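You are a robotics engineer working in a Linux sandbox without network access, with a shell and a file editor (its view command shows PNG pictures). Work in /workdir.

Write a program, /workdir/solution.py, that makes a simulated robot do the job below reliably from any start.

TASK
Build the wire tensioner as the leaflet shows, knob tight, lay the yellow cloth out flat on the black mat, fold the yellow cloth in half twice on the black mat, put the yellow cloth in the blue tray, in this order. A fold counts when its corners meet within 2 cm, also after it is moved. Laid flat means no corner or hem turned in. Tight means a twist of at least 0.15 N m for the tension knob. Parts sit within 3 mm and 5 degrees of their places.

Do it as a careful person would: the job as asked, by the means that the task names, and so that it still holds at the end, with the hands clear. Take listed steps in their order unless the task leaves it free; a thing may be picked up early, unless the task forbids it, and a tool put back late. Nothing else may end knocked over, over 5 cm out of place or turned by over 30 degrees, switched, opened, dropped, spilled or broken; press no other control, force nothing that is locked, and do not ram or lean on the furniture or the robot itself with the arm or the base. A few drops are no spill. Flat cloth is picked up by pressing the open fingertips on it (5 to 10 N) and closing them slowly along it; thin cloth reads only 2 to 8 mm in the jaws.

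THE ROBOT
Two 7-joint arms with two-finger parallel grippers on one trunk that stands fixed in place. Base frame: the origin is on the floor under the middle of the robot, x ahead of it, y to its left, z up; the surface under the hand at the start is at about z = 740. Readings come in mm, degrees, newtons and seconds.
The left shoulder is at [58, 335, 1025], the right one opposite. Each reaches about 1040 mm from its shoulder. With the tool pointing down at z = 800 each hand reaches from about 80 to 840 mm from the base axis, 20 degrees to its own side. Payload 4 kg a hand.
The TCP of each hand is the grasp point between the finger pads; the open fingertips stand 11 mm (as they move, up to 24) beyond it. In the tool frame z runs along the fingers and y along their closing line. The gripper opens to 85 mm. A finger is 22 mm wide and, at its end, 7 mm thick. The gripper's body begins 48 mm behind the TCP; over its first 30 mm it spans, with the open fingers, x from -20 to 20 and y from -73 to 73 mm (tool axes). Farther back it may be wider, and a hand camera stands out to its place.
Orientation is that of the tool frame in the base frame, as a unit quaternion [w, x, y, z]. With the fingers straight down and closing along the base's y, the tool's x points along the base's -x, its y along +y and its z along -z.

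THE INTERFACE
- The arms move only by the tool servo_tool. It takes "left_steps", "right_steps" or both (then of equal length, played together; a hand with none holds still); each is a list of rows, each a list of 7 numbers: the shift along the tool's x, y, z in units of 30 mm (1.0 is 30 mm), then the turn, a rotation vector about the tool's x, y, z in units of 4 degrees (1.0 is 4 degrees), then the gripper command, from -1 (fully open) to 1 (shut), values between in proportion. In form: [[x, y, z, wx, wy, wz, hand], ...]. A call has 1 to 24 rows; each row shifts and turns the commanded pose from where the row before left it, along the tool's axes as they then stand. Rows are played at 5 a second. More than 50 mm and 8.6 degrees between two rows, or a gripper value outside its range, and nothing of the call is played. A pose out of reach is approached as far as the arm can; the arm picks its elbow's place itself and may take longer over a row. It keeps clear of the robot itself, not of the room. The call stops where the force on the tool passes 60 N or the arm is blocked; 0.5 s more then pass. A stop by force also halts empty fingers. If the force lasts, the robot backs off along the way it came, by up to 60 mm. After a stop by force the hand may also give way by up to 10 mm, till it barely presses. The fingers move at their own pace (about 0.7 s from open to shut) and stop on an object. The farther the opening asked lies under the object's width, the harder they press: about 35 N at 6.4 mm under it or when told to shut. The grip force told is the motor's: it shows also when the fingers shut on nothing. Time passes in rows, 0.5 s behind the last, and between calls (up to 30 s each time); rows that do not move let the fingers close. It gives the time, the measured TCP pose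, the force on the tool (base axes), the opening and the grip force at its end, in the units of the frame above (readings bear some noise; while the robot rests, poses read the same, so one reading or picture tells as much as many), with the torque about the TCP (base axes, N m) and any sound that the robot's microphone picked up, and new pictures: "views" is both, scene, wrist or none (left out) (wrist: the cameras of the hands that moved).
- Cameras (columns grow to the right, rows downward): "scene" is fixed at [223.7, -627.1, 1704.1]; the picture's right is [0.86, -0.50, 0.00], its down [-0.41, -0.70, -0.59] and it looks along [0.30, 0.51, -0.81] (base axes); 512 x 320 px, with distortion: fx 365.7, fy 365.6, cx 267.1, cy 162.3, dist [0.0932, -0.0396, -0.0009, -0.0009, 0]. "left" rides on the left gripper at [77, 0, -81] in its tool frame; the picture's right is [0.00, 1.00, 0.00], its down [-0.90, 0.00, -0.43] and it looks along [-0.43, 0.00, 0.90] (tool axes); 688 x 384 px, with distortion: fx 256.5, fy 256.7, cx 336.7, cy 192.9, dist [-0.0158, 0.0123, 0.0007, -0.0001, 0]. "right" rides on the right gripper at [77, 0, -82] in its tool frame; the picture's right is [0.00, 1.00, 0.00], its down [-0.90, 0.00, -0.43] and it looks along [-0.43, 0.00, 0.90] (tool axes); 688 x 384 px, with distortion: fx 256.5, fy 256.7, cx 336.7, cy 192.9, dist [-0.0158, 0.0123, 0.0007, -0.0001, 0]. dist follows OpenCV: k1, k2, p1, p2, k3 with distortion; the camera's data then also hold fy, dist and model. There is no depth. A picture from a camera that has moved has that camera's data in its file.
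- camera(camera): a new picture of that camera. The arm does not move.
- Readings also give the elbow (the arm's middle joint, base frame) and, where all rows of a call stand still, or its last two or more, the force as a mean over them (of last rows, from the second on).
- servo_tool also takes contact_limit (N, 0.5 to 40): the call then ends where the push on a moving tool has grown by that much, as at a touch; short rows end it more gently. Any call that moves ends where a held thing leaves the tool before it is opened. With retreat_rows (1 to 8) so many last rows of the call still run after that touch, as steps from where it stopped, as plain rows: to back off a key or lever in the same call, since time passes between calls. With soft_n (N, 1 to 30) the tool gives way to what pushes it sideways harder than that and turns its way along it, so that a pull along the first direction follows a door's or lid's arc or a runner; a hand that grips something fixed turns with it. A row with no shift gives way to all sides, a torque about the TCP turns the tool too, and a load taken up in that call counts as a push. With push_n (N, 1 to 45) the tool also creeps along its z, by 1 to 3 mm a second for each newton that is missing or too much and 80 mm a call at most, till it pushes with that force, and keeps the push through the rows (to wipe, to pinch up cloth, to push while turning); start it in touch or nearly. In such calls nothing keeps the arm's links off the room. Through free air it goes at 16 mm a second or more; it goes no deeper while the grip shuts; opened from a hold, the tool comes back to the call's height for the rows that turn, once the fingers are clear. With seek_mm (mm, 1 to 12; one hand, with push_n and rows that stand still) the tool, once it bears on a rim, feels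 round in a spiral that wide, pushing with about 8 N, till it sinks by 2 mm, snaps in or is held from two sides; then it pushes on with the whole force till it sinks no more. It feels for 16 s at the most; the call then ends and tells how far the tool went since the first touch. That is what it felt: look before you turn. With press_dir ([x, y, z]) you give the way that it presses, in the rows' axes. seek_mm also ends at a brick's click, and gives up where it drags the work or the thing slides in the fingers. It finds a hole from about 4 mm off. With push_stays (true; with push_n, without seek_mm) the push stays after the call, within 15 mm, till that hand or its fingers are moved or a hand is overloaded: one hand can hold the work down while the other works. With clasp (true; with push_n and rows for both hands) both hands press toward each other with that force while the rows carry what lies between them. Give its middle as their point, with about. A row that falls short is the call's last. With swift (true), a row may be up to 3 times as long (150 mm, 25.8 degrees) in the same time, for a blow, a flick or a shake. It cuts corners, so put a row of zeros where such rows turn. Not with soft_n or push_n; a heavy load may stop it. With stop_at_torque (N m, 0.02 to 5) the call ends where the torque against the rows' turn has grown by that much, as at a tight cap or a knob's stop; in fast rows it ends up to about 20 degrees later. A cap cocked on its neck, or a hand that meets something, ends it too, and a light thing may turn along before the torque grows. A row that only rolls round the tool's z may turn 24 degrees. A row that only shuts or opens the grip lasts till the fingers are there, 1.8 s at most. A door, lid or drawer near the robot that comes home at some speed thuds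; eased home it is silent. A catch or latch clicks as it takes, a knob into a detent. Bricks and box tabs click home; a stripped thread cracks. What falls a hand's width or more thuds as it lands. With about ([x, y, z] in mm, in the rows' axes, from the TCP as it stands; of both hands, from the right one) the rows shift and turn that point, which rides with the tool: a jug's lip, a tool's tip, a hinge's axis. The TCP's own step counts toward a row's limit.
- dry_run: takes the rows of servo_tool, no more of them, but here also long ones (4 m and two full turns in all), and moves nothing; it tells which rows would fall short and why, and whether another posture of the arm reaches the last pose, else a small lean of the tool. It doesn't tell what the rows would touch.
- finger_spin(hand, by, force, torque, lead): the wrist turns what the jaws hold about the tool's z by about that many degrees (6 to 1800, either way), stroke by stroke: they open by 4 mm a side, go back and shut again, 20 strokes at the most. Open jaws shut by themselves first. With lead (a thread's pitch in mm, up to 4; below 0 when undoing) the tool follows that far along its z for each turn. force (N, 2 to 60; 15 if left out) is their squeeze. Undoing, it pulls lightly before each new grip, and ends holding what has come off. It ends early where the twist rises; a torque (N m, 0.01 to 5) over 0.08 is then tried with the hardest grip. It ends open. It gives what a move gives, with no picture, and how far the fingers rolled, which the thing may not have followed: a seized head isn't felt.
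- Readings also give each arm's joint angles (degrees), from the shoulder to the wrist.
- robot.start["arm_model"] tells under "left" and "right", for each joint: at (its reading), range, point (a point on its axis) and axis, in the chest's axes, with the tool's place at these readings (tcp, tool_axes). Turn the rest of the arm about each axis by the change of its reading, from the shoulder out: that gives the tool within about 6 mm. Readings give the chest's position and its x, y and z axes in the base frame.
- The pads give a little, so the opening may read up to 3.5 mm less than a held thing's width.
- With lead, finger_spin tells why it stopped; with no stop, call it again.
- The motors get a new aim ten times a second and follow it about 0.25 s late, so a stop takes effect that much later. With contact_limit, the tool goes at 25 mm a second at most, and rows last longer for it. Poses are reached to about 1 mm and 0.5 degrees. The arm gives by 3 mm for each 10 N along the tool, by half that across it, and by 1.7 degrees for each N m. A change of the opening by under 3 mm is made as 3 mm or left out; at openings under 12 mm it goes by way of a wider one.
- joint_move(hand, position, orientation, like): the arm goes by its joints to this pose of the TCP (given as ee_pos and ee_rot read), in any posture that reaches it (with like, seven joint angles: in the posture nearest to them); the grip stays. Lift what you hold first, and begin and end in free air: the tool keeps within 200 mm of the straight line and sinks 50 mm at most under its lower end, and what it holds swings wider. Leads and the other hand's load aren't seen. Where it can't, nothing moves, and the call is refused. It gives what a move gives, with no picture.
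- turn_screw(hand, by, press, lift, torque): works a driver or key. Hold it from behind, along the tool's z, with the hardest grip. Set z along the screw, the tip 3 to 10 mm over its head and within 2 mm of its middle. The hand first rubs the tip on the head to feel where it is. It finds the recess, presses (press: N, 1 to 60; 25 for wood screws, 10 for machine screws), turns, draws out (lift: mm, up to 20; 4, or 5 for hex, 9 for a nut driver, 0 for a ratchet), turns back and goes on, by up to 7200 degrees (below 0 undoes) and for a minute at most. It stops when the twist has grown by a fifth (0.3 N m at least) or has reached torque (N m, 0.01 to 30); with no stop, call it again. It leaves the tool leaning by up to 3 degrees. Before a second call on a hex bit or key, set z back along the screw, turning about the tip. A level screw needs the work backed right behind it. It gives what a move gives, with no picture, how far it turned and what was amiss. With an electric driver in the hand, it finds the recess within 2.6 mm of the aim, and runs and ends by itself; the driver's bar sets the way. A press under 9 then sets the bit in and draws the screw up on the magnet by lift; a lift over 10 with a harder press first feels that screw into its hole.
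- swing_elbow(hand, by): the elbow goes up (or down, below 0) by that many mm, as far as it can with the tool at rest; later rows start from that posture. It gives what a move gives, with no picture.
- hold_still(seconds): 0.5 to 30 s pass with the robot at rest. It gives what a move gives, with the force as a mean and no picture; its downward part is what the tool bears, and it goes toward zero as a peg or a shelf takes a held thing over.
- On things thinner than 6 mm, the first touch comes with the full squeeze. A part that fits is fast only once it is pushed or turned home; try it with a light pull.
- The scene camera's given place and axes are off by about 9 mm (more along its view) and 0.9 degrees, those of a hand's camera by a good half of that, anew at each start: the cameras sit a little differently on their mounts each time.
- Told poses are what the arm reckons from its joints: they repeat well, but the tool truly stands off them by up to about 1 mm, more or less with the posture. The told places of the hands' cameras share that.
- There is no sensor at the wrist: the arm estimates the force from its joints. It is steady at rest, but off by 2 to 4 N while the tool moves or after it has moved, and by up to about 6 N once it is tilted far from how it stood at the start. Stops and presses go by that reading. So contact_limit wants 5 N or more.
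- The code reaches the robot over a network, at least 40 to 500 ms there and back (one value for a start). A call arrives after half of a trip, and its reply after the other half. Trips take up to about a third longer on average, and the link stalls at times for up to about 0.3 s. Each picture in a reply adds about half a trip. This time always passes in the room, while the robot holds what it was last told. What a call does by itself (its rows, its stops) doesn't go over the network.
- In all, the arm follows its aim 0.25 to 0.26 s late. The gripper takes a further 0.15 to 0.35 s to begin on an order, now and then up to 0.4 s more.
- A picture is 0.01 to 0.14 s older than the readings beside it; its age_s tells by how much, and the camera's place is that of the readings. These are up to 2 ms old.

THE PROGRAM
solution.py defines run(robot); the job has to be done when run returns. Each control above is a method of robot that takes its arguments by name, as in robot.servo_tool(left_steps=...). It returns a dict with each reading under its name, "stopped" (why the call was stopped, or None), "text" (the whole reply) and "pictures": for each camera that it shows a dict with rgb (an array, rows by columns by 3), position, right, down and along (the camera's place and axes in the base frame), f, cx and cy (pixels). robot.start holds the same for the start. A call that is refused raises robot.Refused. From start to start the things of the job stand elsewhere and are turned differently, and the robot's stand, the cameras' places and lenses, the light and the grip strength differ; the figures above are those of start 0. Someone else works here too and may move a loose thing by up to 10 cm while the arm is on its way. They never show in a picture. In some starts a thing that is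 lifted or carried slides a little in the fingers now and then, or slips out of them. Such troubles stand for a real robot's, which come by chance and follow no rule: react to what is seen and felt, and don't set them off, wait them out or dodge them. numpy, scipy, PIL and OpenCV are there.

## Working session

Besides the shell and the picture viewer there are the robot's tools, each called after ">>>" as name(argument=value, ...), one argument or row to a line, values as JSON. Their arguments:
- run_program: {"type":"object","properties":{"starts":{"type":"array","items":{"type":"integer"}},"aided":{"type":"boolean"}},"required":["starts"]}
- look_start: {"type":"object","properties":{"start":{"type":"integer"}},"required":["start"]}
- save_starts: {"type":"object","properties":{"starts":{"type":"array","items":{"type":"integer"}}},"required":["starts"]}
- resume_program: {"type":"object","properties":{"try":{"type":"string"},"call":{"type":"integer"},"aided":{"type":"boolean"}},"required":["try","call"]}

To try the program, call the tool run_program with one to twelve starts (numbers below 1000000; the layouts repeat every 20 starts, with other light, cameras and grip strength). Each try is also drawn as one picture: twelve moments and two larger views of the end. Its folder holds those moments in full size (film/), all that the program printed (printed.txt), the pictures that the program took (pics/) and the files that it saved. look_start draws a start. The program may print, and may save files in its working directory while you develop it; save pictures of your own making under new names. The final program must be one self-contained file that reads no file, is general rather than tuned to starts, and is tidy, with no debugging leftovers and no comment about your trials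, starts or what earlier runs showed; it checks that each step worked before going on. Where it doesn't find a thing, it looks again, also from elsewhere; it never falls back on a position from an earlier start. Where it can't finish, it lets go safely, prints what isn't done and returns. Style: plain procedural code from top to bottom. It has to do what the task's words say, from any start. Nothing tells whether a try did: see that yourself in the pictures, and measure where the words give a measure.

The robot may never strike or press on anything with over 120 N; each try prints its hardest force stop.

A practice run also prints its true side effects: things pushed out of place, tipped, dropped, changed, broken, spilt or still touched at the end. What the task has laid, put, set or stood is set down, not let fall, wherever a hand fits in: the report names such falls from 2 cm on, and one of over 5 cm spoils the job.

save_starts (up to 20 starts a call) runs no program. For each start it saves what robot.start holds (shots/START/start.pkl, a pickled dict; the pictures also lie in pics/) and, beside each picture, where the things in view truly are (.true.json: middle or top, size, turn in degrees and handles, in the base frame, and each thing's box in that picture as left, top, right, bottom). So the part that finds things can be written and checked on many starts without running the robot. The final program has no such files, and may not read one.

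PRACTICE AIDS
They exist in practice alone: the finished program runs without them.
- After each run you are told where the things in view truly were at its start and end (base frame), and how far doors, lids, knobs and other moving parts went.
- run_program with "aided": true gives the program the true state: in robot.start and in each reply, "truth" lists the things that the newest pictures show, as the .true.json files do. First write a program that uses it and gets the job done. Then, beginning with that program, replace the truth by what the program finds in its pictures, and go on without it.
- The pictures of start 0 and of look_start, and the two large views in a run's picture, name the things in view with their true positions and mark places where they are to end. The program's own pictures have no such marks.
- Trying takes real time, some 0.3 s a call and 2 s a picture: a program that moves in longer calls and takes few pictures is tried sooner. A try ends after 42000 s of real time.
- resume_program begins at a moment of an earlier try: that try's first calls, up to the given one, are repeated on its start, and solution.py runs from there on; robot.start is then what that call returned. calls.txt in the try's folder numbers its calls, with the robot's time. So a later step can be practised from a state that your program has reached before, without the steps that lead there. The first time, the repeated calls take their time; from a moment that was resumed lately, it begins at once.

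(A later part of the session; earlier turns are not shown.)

```bash
cd /workdir/dev; cat p1_core.py; cat p5_cloth.py
```

```text
"""Build the wire tensioner, lay the cloth out flat, fold it twice and put it in the tray.

Lengths are in mm, angles in degrees and forces in newtons, all in the base frame.
A pose is [x, y, z, yaw, lean about x, lean about y]; all angles zero is fingers straight down.
"""
import cv2
import numpy as np
from scipy import ndimage
from scipy.optimize import least_squares
from scipy.spatial.transform import Rotation

HANDS = ("left", "right")
SIDE = {"left": 1, "right": -1}
DOWN = np.diag([-1.0, 1.0, -1.0])
CAMERA_OFFSET = 77.0
SHOULDER = {hand: np.array([58.0, 335.0 * SIDE[hand], 1025.0]) for hand in HANDS}
WRIST_BEHIND_TCP, WRIST_REACH = 338.0, 738.0

bot = None
arm = {hand: {"pose": np.zeros(6), "grip": -1.0, "mount": np.zeros(6)} for hand in HANDS}
world = {"table": 740.0, "mat_z": 742.0, "wood": np.array([130.0, 90.0, 55.0]), "parts": [], "foot": None,
         "rims": np.zeros((0, 2)), "last held": []}


class Trouble(Exception):
    """A step that could not be done."""


# ---------------------------------------------------------------- geometry

def unit(v):
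    v = np.asarray(v, float)
    return v / max(np.linalg.norm(v), 1e-9)


def heading(angle):
    return np.array([np.cos(np.radians(angle)), np.sin(np.radians(angle))])


def bearing(v):
    return float(np.degrees(np.arctan2(v[1], v[0])))


def wrap(angle, period=360.0):
    return (angle + period / 2) % period - period / 2


def distance(a, b):
    return float(np.linalg.norm(np.asarray(a, float)[:2] - np.asarray(b, float)[:2]))


def pose_at(xy, z, yaw, lean=(0.0, 0.0)):
    return np.array([xy[0], xy[1], z, yaw, lean[0], lean[1]], float)


def lean_toward(direction, angle):
    """The lean that swings the fingertips toward a level direction."""
    d = unit(direction[:2])
    return angle * np.array([d[1], -d[0]])


def axes_of(pose):
    lean = Rotation.from_rotvec([pose[4], pose[5], 0.0], degrees=True)
    return (lean * Rotation.from_euler("z", pose[3], degrees=True)).as_matrix() @ DOWN


def pose_from(position, axes, near_yaw):
    lean = lean_toward(axes[:, 2], np.degrees(np.arccos(np.clip(-axes[2, 2], -1, 1))))
    upright = Rotation.from_rotvec([*-lean, 0.0], degrees=True).as_matrix() @ axes
    return pose_at(position, position[2], near_yaw + wrap(bearing(-upright[:, 0]) - near_yaw), lean)


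def tip_reach(gap):
    """How far the fingertips stand beyond the TCP at this opening."""
    return float(np.interp(gap, [0, 17, 25, 34, 42, 55, 68, 85], [24.3, 24.5, 24.2, 23.3, 22.5, 20.1, 17, 11]))


def grip_for(gap):
    return float(np.clip(1 - gap / 42.5, -1, 1))


def middle_yaw(hand, xy):
    """The yaw in the middle of the wrist's range at this place."""
    return bearing(xy[:2] - SHOULDER[hand][:2]) + 165 * SIDE[hand]


def wrist_yaws(hand, xy, yaw, period=180.0):
    """The yaws, a period apart, that the wrist reaches at this place; the nearest to its present one first."""
    middle = middle_yaw(hand, xy)
    options = np.arange(middle - 150 + (yaw - middle + 150) % period, middle + 150, period)
    return sorted(options, key=lambda option: abs(option - arm[hand]["pose"][3]))


def reaches(hand, pose):
    return np.linalg.norm(pose[:3] - WRIST_BEHIND_TCP * axes_of(pose)[:, 2] - SHOULDER[hand]) < WRIST_REACH


def tip_pose(hand, xy, height, yaw, level=False, lean=(0.0, 0.0)):
    """The pose that holds the shut fingertips this high over the mat, pointing down or as little outward as the reach asks.

    If level, the tool leans only about its closing line, so that both fingertips stay equally high."""
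    outward = xy[:2] - SHOULDER[hand][:2]
    if level:
        outward = heading(yaw) * np.copysign(1, heading(yaw) @ outward)
    for angle in range(0, 26 if level else 56, 2):
        pose = pose_at(xy, world["mat_z"] + height + 0.18 * angle + 0.14 * np.hypot(*lean), yaw, lean_toward(outward, angle) + lean)
        pose[:3] -= tip_reach(0) * axes_of(pose)[:, 2]
        if reaches(hand, pose):
            break
    return pose


# ---------------------------------------------------------------- motion

def note(reply):
    """Keep the readings of a reply."""
    for hand in HANDS:
        if hand + "_ee_pos" in reply:
            state, position = arm[hand], reply[hand + "_ee_pos"]
            state["joints"] = np.array(reply[hand + "_joint angles"], float)
            wound = middle_yaw(hand, position) - SIDE[hand] * state["joints"][6]
            w, x, y, z = reply[hand + "_ee_rot"]
            state["pose"] = pose_from(position, Rotation.from_quat([x, y, z, w]).as_matrix(), wound)
            state["gap"] = reply[hand + "_finger_gap"]
            state["squeeze"] = reply[hand + "_gripper_force"]
            state["force"] = np.array(reply.get(hand + "_mean force", reply[hand + "_force"]), float)
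            state["torque"] = np.array(reply[hand + "_ft_torque"], float)
    return reply


def row_between(a, b, grip):
    axes = axes_of(a)
    turn = Rotation.from_matrix(axes.T @ axes_of(b)).as_rotvec(degrees=True)
    return [float(v) for v in (*(axes.T @ (b[:3] - a[:3]) / 30), *(turn / 4), grip)]


def plan(paths, step):
    """Cut the hands' paths (equally many poses each) into equally many short steps."""
    tracks = {hand: [arm[hand]["pose"]] for hand in paths}
    for goals in zip(*paths.values()):
        moves = [np.asarray(goal, float) - tracks[hand][-1] for hand, goal in zip(paths, goals)]
        count = max(max(np.linalg.norm(m[:3]) / step, (abs(m[3]) + np.hypot(m[4], m[5])) / 8.3) for m in moves)
        count = max(1, int(np.ceil(count)))
        for hand, m in zip(paths, moves):
            start = tracks[hand][-1]
            tracks[hand] += [start + m * (k + 1) / count for k in range(count)]
    return tracks


def follow(paths, step=40.0, **options):
    """Move the hands along their paths together. Returns why the motion stopped, or None."""
    tracks = plan(paths, step)
    count = len(next(iter(tracks.values()))) - 1
    for first in range(0, count, 24):
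        last = min(first + 24, count)
        steps = {}
        for hand, track in tracks.items():
            steps[hand + "_steps"] = [row_between(track[k], track[k + 1], arm[hand]["grip"]) for k in range(first, last)]
        reply = note(bot.servo_tool(**steps, **options))
        if reply["stopped"]:
            return reply["stopped"]
    return None


def miss(hand, pose):
    """How far the hand is from a pose, a degree counted as a millimetre."""
    return float(np.linalg.norm(arm[hand]["pose"] - pose))


def move(paths, step=40.0, within=4.0):
    """Move the hands through free air and make sure that they arrive. Returns whether they did."""
    ends = {hand: path[-1:] for hand, path in paths.items()}
    stopped = follow(paths, step)
    for _ in range(3):
        if stopped or all(miss(hand, ends[hand][0]) <= within for hand in paths):
            break
        stopped = follow(ends, step)
    return all(miss(hand, ends[hand][0]) <= max(within, 2.0) for hand in paths)


def go(hand, *path, **options):
    return move({hand: path}, **options)


def lower(hand, pose, step, limit):
    """Move toward a pose till the hand bears on something, going on after stops that were no touch. Returns whether it does."""
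    for _ in range(4):
        before = arm[hand]["pose"].copy()
        if not follow({hand: [pose]}, step, contact_limit=limit):
            return False
        if miss(hand, before) < 2.5 or miss(hand, pose) < 5:
            break
    return True


def at_height(hand, z):
    pose = arm[hand]["pose"].copy()
    pose[2] = z
    return pose


def travel(hand, pose, height, **options):
    """Rise to at least this height, cross over and come down to the pose."""
    path = [at_height(hand, height)] if arm[hand]["pose"][2] < height - 3 else []
    if pose[2] < height:
        path.append(pose_at(pose, height, pose[3], pose[4:]))
    return go(hand, *path, pose, **options)


def cross_over(poses, height, **options):
    """The same for several hands at once."""
    paths = {}
    for hand, pose in poses.items():
        paths[hand] = [at_height(hand, max(height, arm[hand]["pose"][2])), pose_at(pose, max(height, pose[2]), pose[3], pose[4:]), pose]
    return move(paths, **options)


def set_jaws(gaps, rows=1, **options):
    """Bring the jaws to these openings, evenly over so many rows."""
    steps = {}
    for hand, gap in gaps.items():
        grips = np.linspace(arm[hand]["grip"], grip_for(gap), rows + 1)[1:]
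        steps[hand + "_steps"] = [[0.0] * 6 + [float(g)] for g in grips]
        arm[hand]["grip"] = grip_for(gap)
    return note(bot.servo_tool(**steps, **options))


def hold(hand, rows, **options):
    """Rows that stand still, for the options that press or feel."""
    return note(bot.servo_tool(**{hand + "_steps": [[0.0] * 6 + [arm[hand]["grip"]]] * rows}, **options))


def roll(hand, angle, step, **options):
    """Turn the hand about its own axis, clockwise as seen from behind it. Returns why it stopped, or None."""
    count = int(np.ceil(abs(angle) / step))
    rows = [[0.0] * 5 + [float(angle / count / 4), arm[hand]["grip"]]] * count
    return note(bot.servo_tool(**{hand + "_steps": rows}, **options))["stopped"]


def rest(seconds=0.5):
    return note(bot.hold_still(seconds=seconds))


def park_pose(hand):
    return pose_at([380, 430 * SIDE[hand]], 1060, 90 * SIDE[hand])


def reset_posture(hand):
    """Bring the arm by its joints to its parking pose, elbow up and wrist well inside its range."""
    pose = park_pose(hand)
    x, y, z, w = Rotation.from_matrix(axes_of(pose)).as_quat()
    note(bot.joint_move(hand=hand, position=[float(v) for v in pose[:3]], orientation=[w, x, y, z],
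                        like=[-35, 12, -25, 98, 5, 72, 85]))


def contorted(hand):
    """Whether the wrist or the elbow has swung over to its other side."""
    joints = arm[hand]["joints"]
    return joints[5] < 20 or abs(joints[4]) > 80 or abs(joints[2]) > 100


def park(hand):
    if not travel(hand, park_pose(hand), 960, step=48, within=15) or contorted(hand):
        log("posture", hand, arm[hand]["joints"], arm[hand]["pose"])
        reset_posture(hand)


def feel_surface(hand, xy):
    """The height of the bare surface here, by a touch with the shut fingers."""
    yaw = arm[hand]["pose"][3]
    arm[hand]["grip"] = 1.0
    travel(hand, pose_at(xy, world["table"] + 45, yaw), 900)
    if not follow({hand: [pose_at(xy, world["table"] + 5, yaw)]}, 2.5, contact_limit=7):
        raise Trouble("no surface under the hand")
    return arm[hand]["pose"][2] - tip_reach(0)


# ---------------------------------------------------------------- cameras

def shoot(hand):
    """A picture from a hand's camera, with the pose and opening that the hand had."""
    picture = dict(bot.camera(camera=hand)["pictures"][hand], hand=hand, gap=arm[hand]["gap"])
    offset, turn = arm[hand]["camera"]
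    axes = np.column_stack([picture["right"], picture["down"], picture["along"]]) @ turn.T
    picture["pose"] = pose_from(picture["position"] - axes @ offset, axes, arm[hand]["pose"][3])
    return picture


def note_cameras(reply):
    """Keep where each camera is meant to sit in its tool's frame."""
    for hand in HANDS:
        picture, pose = reply["pictures"][hand], arm[hand]["pose"]
        seen_axes = np.column_stack([picture["right"], picture["down"], picture["along"]])
        arm[hand]["camera"] = (axes_of(pose).T @ (picture["position"] - pose[:3]), axes_of(pose).T @ seen_axes)


def camera_frame(picture, mount=None):
    """The camera's place and its axes (as columns), corrected for how it sits on its mount."""
    mount = arm[picture["hand"]]["mount"] if mount is None else mount
    axes = np.column_stack([picture["right"], picture["down"], picture["along"]])
    return picture["position"] + axes @ mount[:3], axes @ Rotation.from_rotvec(mount[3:], degrees=True).as_matrix()


def project(picture, points, mount=None):
    place, axes = camera_frame(picture, mount)
    seen = (np.asarray(points, float) - place) @ axes
    depth = np.maximum(seen[..., 2], 1.0)
    x, y = np.clip(seen[..., 0] / depth, -2, 2), np.clip(seen[..., 1] / depth, -2, 2)
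    k1, k2, p1, p2, k3 = picture["dist"]
    r2 = x * x + y * y
    scale = 1 + r2 * (k1 + r2 * (k2 + r2 * k3))
    u = x * scale + 2 * p1 * x * y + p2 * (r2 + 2 * x * x)
    v = y * scale + p1 * (r2 + 2 * y * y) + 2 * p2 * x * y
    return np.stack([picture["f"] * u + picture["cx"], picture["fy"] * v + picture["cy"]], -1)


def rays(picture, pixels, mount=None):
    """The camera's place and the directions in which it sees these pixels."""
    place, axes = camera_frame(picture, mount)
    lens = np.array([[picture["f"], 0, picture["cx"]], [0, picture["fy"], picture["cy"]], [0, 0, 1]])
    flat = cv2.undistortPoints(np.asarray(pixels, float).reshape(-1, 1, 2), lens, np.asarray(picture["dist"], float))
    return place, np.column_stack([flat.reshape(-1, 2), np.ones(len(flat))]) @ axes.T


def on_level(picture, pixels, z, mount=None):
    place, directions = rays(picture, pixels, mount)
    return place + directions * ((z - place[2]) / directions[:, 2])[:, None]


def with_z(points, z):
    points = np.asarray(points, float)
    return np.concatenate([points[..., :2], np.full(points.shape[:-1] + (1,), float(z))], -1)


def sample(image, pixels):
    pixels = np.asarray(pixels, np.float32)
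    grid = pixels.reshape(-1, pixels.shape[-2], 2)
    values = cv2.remap(image, grid[..., 0], grid[..., 1], cv2.INTER_LINEAR)
    return values.reshape(pixels.shape[:-1] + image.shape[2:])


def clear_of_fingers(picture):
    """1 where the hand's own fingers do not hide the picture."""
    height, width = picture["rgb"].shape[:2]
    mask = np.ones((height, width), np.float32)
    half = picture["gap"] / 2
    for side in (-1, 1):
        outline = [(half * 1.85 - 24, 196 + half * 0.6), (half * 2.15 + 42, 196 + half * 0.6),
                   (half * 3.3 + 70, 255 + half * 1.1), (half * 3.0 + 240, 345 + half * 0.4),
                   (half * 3.0 + 240, height), (half * 1.85 - 24, height)]
        cv2.fillPoly(mask, [np.int32([(picture["cx"] + side * u, v) for u, v in outline])], 0)
    mask[-32:, 200:-200] = 0
    mask[[0, -1]] = 0
    mask[:, [0, -1]] = 0
    return mask


def top_view(picture, centre, half, z, scale=1.0):
    """The level z seen from straight above: rows run along x, columns along y, scale mm apart.

    Returns the colours, where they are valid, and the place of the first pixel."""
    offsets = np.arange(-half, half + scale / 2, scale)
    grid = np.stack(np.meshgrid(centre[0] + offsets, centre[1] + offsets, indexing="ij"), -1)
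    pixels = project(picture, with_z(grid, z))
    return sample(picture["rgb"].astype(np.float32), pixels), sample(clear_of_fingers(picture), pixels) > 0.99, grid[0, 0]


def viewing_pose(xy, height, yaw, back=0.0):
    """The pose that holds the camera this high straight over a place, the tool tipped back by so much."""
    pose = pose_at(xy, height, yaw, lean_toward(heading(yaw), -back))
    pose[:3] -= axes_of(pose) @ [CAMERA_OFFSET, 0, -81]
    return pose


# ---------------------------------------------------------------- seeing the cloth

LONG_SIDE, SHORT_SIDE = 340.0, 300.0


def yellow_in(picture, centre, half, z):
    """Where a top view shows the cloth's colour, where it is valid, and the place of each of its pixels."""
    rgb, valid, origin = top_view(picture, centre, half, z)
    places = origin + np.moveaxis(np.indices(valid.shape), 0, -1)
    red, green, blue = np.moveaxis(blur(rgb, 0.7) + 4, -1, 0)
    wood = world["wood"] + 4
    yellower = green - blue * wood[1] / wood[2]
    yellow = (yellower > 0.08 * green) & (ndimage.maximum_filter(yellower, 5) > 0.2 * green) & (green - blue > 15)
    warm = (red - blue > 0.25 * red) & (red - blue > 15) & (within_rectangle(places, world["mat"]) > 5)
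    past_blur = red - blue > 0.35 * ndimage.maximum_filter(red - blue, 5)
    return (yellow | warm) & past_blur & (red > green) & valid, valid, places


def cloth_in(pictures, centre, half, height=1.0):
    """The outline of the cloth, each spot taken from the nearest camera that sees it; None if there is hardly any."""
    yellow, nearest = False, np.inf
    for picture in pictures:
        seen, valid, places = yellow_in(picture, centre, half, world["mat_z"] + height)
        away = np.where(valid, np.linalg.norm(places - picture["position"][:2], axis=-1), np.inf)
        yellow, nearest = np.where(away < nearest, seen, yellow), np.minimum(away, nearest)
    patch = largest(closed(opened(yellow, 1), 3))
    return outline_of(patch, places[0, 0]) if patch.sum() > 2500 else None


def area_of(outline):
    return cv2.contourArea(np.float32(outline))


def outline_of(patch, origin):
    """Points a millimetre apart round a patch, anticlockwise."""
    points = max(cv2.findContours(np.uint8(patch), cv2.RETR_EXTERNAL, cv2.CHAIN_APPROX_NONE)[0], key=len)[:, 0, ::-1]
    points = ndimage.gaussian_filter1d(points + origin, 1.5, axis=0, mode="wrap")
    if cv2.contourArea(np.float32(points), oriented=True) < 0:
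        points = points[::-1]
    points = np.vstack([points, points[:1]])
    run = np.append(0, np.cumsum(np.linalg.norm(np.diff(points, axis=0), axis=1)))
    return np.column_stack([np.interp(np.arange(0, run[-1], 1.0), run, points[:, k]) for k in (0, 1)])


def tips_of(outline):
    """The outline's pointed places, each with how much it looks like a corner of the cloth lying flat (0 to 1)."""
    ahead, behind = np.roll(outline, -22, 0) - outline, np.roll(outline, 22, 0) - outline
    angles = np.degrees(np.angle((behind @ [1, 1j]) / (ahead @ [1, 1j]))) % 360
    tips = []
    for index in np.flatnonzero((angles < 130) & (angles == ndimage.minimum_filter1d(angles, 45, mode="wrap"))):
        sides, middles, crooked = [], [], 0.0
        for way in (1, -1):
            points = outline.take(index + way * np.arange(5, 45), 0, mode="wrap")
            _, spread, axes = np.linalg.svd(points - points.mean(0), full_matrices=False)
            sides.append(axes[0] * np.sign(axes[0] @ (points[-1] - points[0])))
            middles.append(points.mean(0))
            crooked += spread[1] / np.sqrt(len(points))
        angle = (bearing(sides[1]) - bearing(sides[0])) % 360
        run = np.linalg.lstsq(np.column_stack([sides[0], -sides[1]]), middles[1] - middles[0], rcond=None)[0]
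        blunt = np.linalg.norm(outline - middles[0] - run[0] * sides[0], axis=1).min()
        doubt = (max(angle - 95, 0) / 15) ** 2 + (max(80 - angle, 0) / 50) ** 2 + (max(blunt - 2, 0) / 8) ** 2 + (crooked / 3) ** 2
        tips.append({"at": outline[index], "index": index, "angle": angle, "blunt": blunt, "score": 1 / (1 + doubt),
                     "inward": unit(unit(ahead[index]) + unit(behind[index]))})
    return tips


def stretch_of(outline, first, last):
    """The outline from one tip on to another."""
    return outline.take(first["index"] + np.arange((last["index"] - first["index"]) % len(outline) + 1), 0, mode="wrap")


def inward_of(stretch):
    """The direction from a stretch of outline into the cloth."""
    return heading(bearing(stretch[-1] - stretch[0]) + 90)


def corners_of(outline):
    """The four outermost points of an outline that is taken for a rectangle: near right, far right, far left, near left."""
    angle = wrap(cv2.minAreaRect(np.float32(outline))[2], 90)
    return np.array([outline[np.argmax(outline @ heading(angle - 135 + 90 * k))] for k in range(4)])


def sides_of(outline):
    """The distances between those corners: right, far, left and near side."""
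    corners = corners_of(outline)
    return np.linalg.norm(np.roll(corners, -1, 0) - corners, axis=1)


def full_sides(outline):
    """The cloth's own depth and width as it lies."""
    sides = sides_of(outline)
    return np.array((LONG_SIDE, SHORT_SIDE) if sides[0] + sides[2] > sides[1] + sides[3] else (SHORT_SIDE, LONG_SIDE))


def corners_show(outline, blunt):
    """Whether all four corners are square and no blunter than this."""
    tips = [tip for tip in tips_of(outline) if 65 < tip["angle"] < 112 and tip["blunt"] < blunt]
    return all(any(distance(tip["at"], corner) < 8 for tip in tips) for corner in corners_of(outline))


def deepest_dent(outline):
    """How far the outline draws in from the lines between its corners."""
    frame = np.float32(corners_of(outline))
    return max(cv2.pointPolygonTest(frame, (float(x), float(y)), True) for x, y in outline[::3])


def lies_flat(outline):
    """Whether the outline is that of the whole cloth, with every corner and every hem out."""
    lacking = np.tile(full_sides(outline), 2) - sides_of(outline)
    log("flat?", lacking, corners_show(outline, 6), round(deepest_dent(outline), 1), round(area_of(outline) / LONG_SIDE / SHORT_SIDE, 3), [round(t["blunt"], 1) for t in tips_of(outline)])
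    return (corners_show(outline, 7) and lacking.max() < 12 and deepest_dent(outline) < 13
            and area_of(outline) > 0.955 * LONG_SIDE * SHORT_SIDE)


def on_mat(outline):
    return within_rectangle(outline, world["mat"]).min() > -2


def look_at_mat():
    """Look down on the mat with both hands. Returns the cloth's outline, or None."""
    poses = {}
    for hand in HANDS:
        arm[hand]["grip"] = -1.0
        xy = (min(world["mat"]["middle"][0], 560), world["mat"]["middle"][1] + 10 + 100 * SIDE[hand])
        poses[hand] = viewing_pose(xy, world["table"] + 380, 90 * SIDE[hand], 10)
    if not cross_over(poses, over_stud(), step=48, within=15) or any(map(contorted, HANDS)):
        for hand in HANDS:
            park(hand)
        cross_over(poses, over_stud(), step=48, within=15)
    return cloth_in([shoot(hand) for hand in HANDS], world["mat"]["middle"], 330)
```

```bash
cd /workdir/dev; cat cl.py c22.py dbg.py mk.sh er.py pk.py; ls /workdir /workdir/tries | tail -40
```

```text
def variant(robot):
    return int(abs(robot.start["left_ee_pos"][0] * 10 + robot.start["right_ee_pos"][1] * 10))
def tlog(tag):
    c = tcloth()
    if c: log(tag, c[0].round().astype(int).tolist(), c[1], c[2], [round(arm[h]["gap"], 1) for h in HANDS])
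def peek(tag, cam="scene"):
    r = bot.camera(camera=cam); truth_of(r); DBG["n"] += 1
    cv2.imwrite("s%03d_%s_%s.png" % (DBG["n"], cam[0], tag), r["pictures"][cam]["rgb"][..., ::-1]); tlog(tag)
def apart():
    c = tcloth()[0]; d = lambda i, j: round(float(np.linalg.norm(c[i] - c[j])))
    return {"03": d(0, 3), "12": d(1, 2), "01": d(0, 1), "max": max(d(i, j) for i in range(4) for j in range(i))}
ROUNDS, FOLD_INSET, FORCE, CARRY = 14, 12, True, 0
def tsee(tag, cam="right"):
    truth_of(bot.camera(camera=cam)); tlog(tag)
def flatness():
    c, share, top = tcloth(); s = np.linalg.norm(np.roll(c, -1, 0) - c, axis=1)
    return "open %.2f top %.0f short" % (share, top - 742), (np.array([300, 340, 300, 340]) - s).round().astype(int).tolist()
def both(tag):
    for hand in HANDS: shoot(hand, tag)
def tshear():
    c = tcloth()[0][:, :2]; q = c - c.mean(0); c = c[[int(np.argmax(q @ k)) for k in ((-1, -1), (1, -1), (1, 1), (-1, 1))]]
    return shear_of(np.roll(c, int(distance(c[0], c[1]) > distance(c[1], c[2])), 0))
def closeups(hand, corner, out, tag):
    arm[hand]["grip"] = -1.0
    for off, h, back, turn in ((10, 185, 25, 0), (95, 170, 50, 0)):
        yaw = wrist_yaws(hand, corner, out + turn, 360.0)
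        if not yaw: log("no yaw"); continue
        travel(hand, viewing_pose(corner + off * heading(out + turn), world["table"] + h + 40, yaw[0], back), over_stud(), step=48, within=15); shoot(hand, tag)
def rel():
    c = tcloth()[0]; order = np.argsort(c[:, 2]); return (c[order] - c[order[0]]).round().astype(int).tolist()
def stack(outline, tag):
    c = corners_of(outline); park("left"); closeups("right", c[1], bearing(c[1] - c[3]) - 25, tag)
def cloth_job():
    outline = lay_flat(); log("FLAT"); outline = square_up(outline); log("FLAT", lies_flat(outline))
    if not first_fold(outline): return log("FAIL fold1")
    outline = look_at_mat(); tlog("FOLD1"); ok = is_folded(outline, (150, 340), (9, 16)); log("CHECK1", ok)
    if area_of(outline) > 0.62 * 340 * 300: return
    if not second_fold(outline): return log("FAIL fold2")
    outline = look_at_mat(); tlog("FOLD2"); ok = is_folded(outline, (150, 163), (14, 12)); log("CHECK2", ok, apart()["max"])
    stack(outline, "stack")
    c = corners_of(outline); mid = world["mat"]["middle"]; end = np.array([c[:, 0].mean(), mid[1] + 110])
    travel("right", viewing_pose(c[:2].mean(0) + (0, -90), world["table"] + 300, -90, 55), over_stud(), step=48, within=15)
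    if not move_packet(outline, end, heading(90), ((250, 152, 0), (165, 122, 12), (65, 45, 25), (30, 18, 25), (0, 7, 25))): return log("FAIL relay")
    outline = look_at_mat(); tlog("RELAID"); ok = is_folded(outline, (150, 163), (14, 12)); log("CHECK3", ok, apart()["max"])
    stack(outline, "stack")
    if not put_in_tray(outline): return log("FAIL tray")
    find_tray(); tlog("TRAY"); log("END", apart()["max"])
def run(robot):
    global ROUNDS, FACE_DEPTH, LAND, CREASE_DEPTH
    v = variant(robot)
    ROUNDS, (FACE_DEPTH, LAND), CREASE_DEPTH = 12, ((28, -12), (19, -12), (22, -30))[v % 3], (22, 30)[v // 3 % 2]
    begin(robot); log("DONE variant", FACE_DEPTH, LAND, CREASE_DEPTH); survey(); search_table(False); park("right")
    try:
        fetch_cloth(); cloth_job()
    except Trouble as e: log("TROUBLE", e)
    let_go(); park("left"); park("right")


# ---------------------------------------------------------------- dev only
import pickle, time
np.set_printoptions(precision=1, suppress=True, linewidth=200)
DBG = {"n": 0, "truth": {}, "t0": time.time(), "time": 0}
_note = note
def note(reply):
    DBG["time"] = reply.get("time_s", DBG["time"]); DBG["reply"] = reply
    odd = [k + ":" + str(v) for k, v in reply.items() if "sound" in k or "hear" in k]
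    if reply.get("stopped") and "torque grew" not in reply["stopped"] and "force on the tool changed" not in reply["stopped"]: odd.append(reply["stopped"])
    if odd: log("!!", *odd)
    return _note(reply)
def truth_of(reply):
    t = reply.get("truth") or []
    if isinstance(t, dict): t = t["things"]
    T = {}
    for x in t: T.setdefault(x["name"], []).append(x)
    DBG["truth"].update(T)
    return T
_shoot = shoot
class _Tap:
    def __init__(s, r): s.r = r; s.Refused = r.Refused; s.start = r.start
    def __getattr__(s, k): return getattr(s.r, k)
    def camera(s, camera):
        DBG["cam"] = s.r.camera(camera=camera); return DBG["cam"]
def begin(robot):
    global bot
    bot = _Tap(robot); note(robot.start)
    if "left" in robot.start.get("pictures", {}) and "right" in robot.start["pictures"]: note_cameras(robot.start)
def shoot(hand, tag=""):
    picture = _shoot(hand); reply = DBG["cam"]
    import inspect
    DBG["n"] += 1
    name = "s%03d_%s_%s" % (DBG["n"], hand[0], tag or inspect.stack()[1].function)
    T = truth_of(reply)
    meta = {k: v for k, v in picture.items() if k != "rgb"}
    pickle.dump({"pic": meta, "truth": T, "arm": arm, "world": world, "time": DBG["time"]}, open(name + ".pkl", "wb"))
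    cv2.imwrite(name + ".png", picture["rgb"][..., ::-1])
    return picture
def log(*a):
    with open("log.txt", "a") as f: print("[%.0f|%.0f|s%d]" % (DBG["time"], time.time() - DBG["t0"], DBG["n"]), *a, file=f)
def tcloth():
    c = DBG["truth"].get("yellow cloth", [None])[0]
    return c and (np.array(c["own_corners"]), c["lies_open"], c["top_z"])
#!/bin/bash
cd /workdir/dev; cat p[0-9]*.py dbg.py "$@" > ../solution.py; python3 -m py_compile ../solution.py; date
# er.py RUN: corner offsets by stage, in the strip's frame (u = far, v = left), layers named by where they lay when flat
import sys,glob,re,numpy as np
for d in sorted(glob.glob(f'/workdir/runs/{sys.argv[1]}_start*'),key=lambda d:int(d.split('start')[-1])):
    flat=None; out=[]
    for l in open(d+'/log.txt'):
        m=re.match(r'\[\d+\|\d+\|s(\d+)\] (\w+) (\[\[.*?\]\]) (\S+) (\S+) (\[.*\])',l)
        if not m: continue
        c=np.array(eval(m.group(3)),float); tag=m.group(2)
        if tag=='VIEW': flat=c; continue
        if tag=='hang':
            mid=flat[:,:2].mean(0); q=flat[:,:2]-mid
            # layers from the bottom: near right, far right, far left, near left
            order=[int(np.argmax(q@k)) for k in ((-1,-1),(1,-1),(1,1),(-1,1))]; W=round(np.linalg.norm(c[order[0]]-c[order[3]]),-1)
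            out.append('\n  W%d'%W)
        c=c[order]
        if tag in('hang','FOLD1'):
            v=(c[2]+c[3]-c[0]-c[1])[:2]; v/=np.linalg.norm(v); u=np.array([v[1],-v[0]])
        R=np.array([[*u,0],[*v,0],[0,0,1]])
        if tag=='TRAY': R=np.eye(3)
        f=lambda a,n=2:'(%s)'%','.join('%d'%round(x) for x in (R@a)[:n])
        if tag=='hang': out.append('hang R%s L%s'%(f(c[1]-c[0],3),f(c[2]-c[3],3)))
        elif tag in('FOLD1','raised','over'): out.append('%s R%s L%s'%(tag,f(c[1]-c[0]),f(c[2]-c[3],2 if tag=='FOLD1' else 3)))
        else: out.append('%s%s %s%s%s %s'%('\n   ' if tag=='end' else '',tag,f(c[1]-c[0]),f(c[2]-c[0]),f(c[3]-c[0]),m.group(6) if tag=='end' else ''))
    if out: print(d.split('start')[-1],' | '.join(out))
# pk.py RUN [starts]: strip, packet and packet in the tray, zoomed
exec(open('/workdir/dev/off.py').read())
import re
run=sys.argv[1]; cols=[]; S=300
def zoom(p,half):
    T=p['truth']['yellow cloth'][0]; c=np.array(T['centre'][:2] if 'centre' in T else T['middle'][:2])
    rgb,v,o=top_view(p,c,half,747,2*half/(S-1)); im=bgr(rgb)[:S,:S].copy()
    for i,k in enumerate(T['own_corners']):
        q=((np.array(k[:2])-o)/(2*half/(S-1)))[::-1].round().astype(int); cv2.circle(im,tuple(map(int,q)),3,(255,0,255),1); cv2.putText(im,str(i),(int(q[0])+4,int(q[1])),0,0.4,(255,255,0),1)
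    cv2.putText(im,p['file'].split('start')[1][:12],(3,12),0,0.45,(0,255,255),1); return im
for d in sorted(glob.glob(f'/workdir/runs/{run}_start*'),key=lambda d:int(d.split('start')[-1])):
    if sys.argv[2:] and d.split('start')[-1] not in sys.argv[2:]: continue
    col=[]
    for tag,half in (('FOLD2',125),('TRAY',140)):
        L=[int(m.group(1)) for m in (re.match(r'\[\d+\|\d+\|s(\d+)\] '+tag,l) for l in open(d+'/log.txt')) if m]
        col.append(zoom(load(glob.glob(d+'/s%03d_*.png'%L[-1])[0],True),half) if L else np.zeros((S,S,3),np.uint8))
    if col[0].any(): cols.append(np.vstack(col))
mont(cols,'/workdir/tmp/m.png',5)
/workdir:
__pycache__
dev
pics
runs
shots
solution.py
start0
tmpls: cannot access '/workdir/tries': No such file or directory
```

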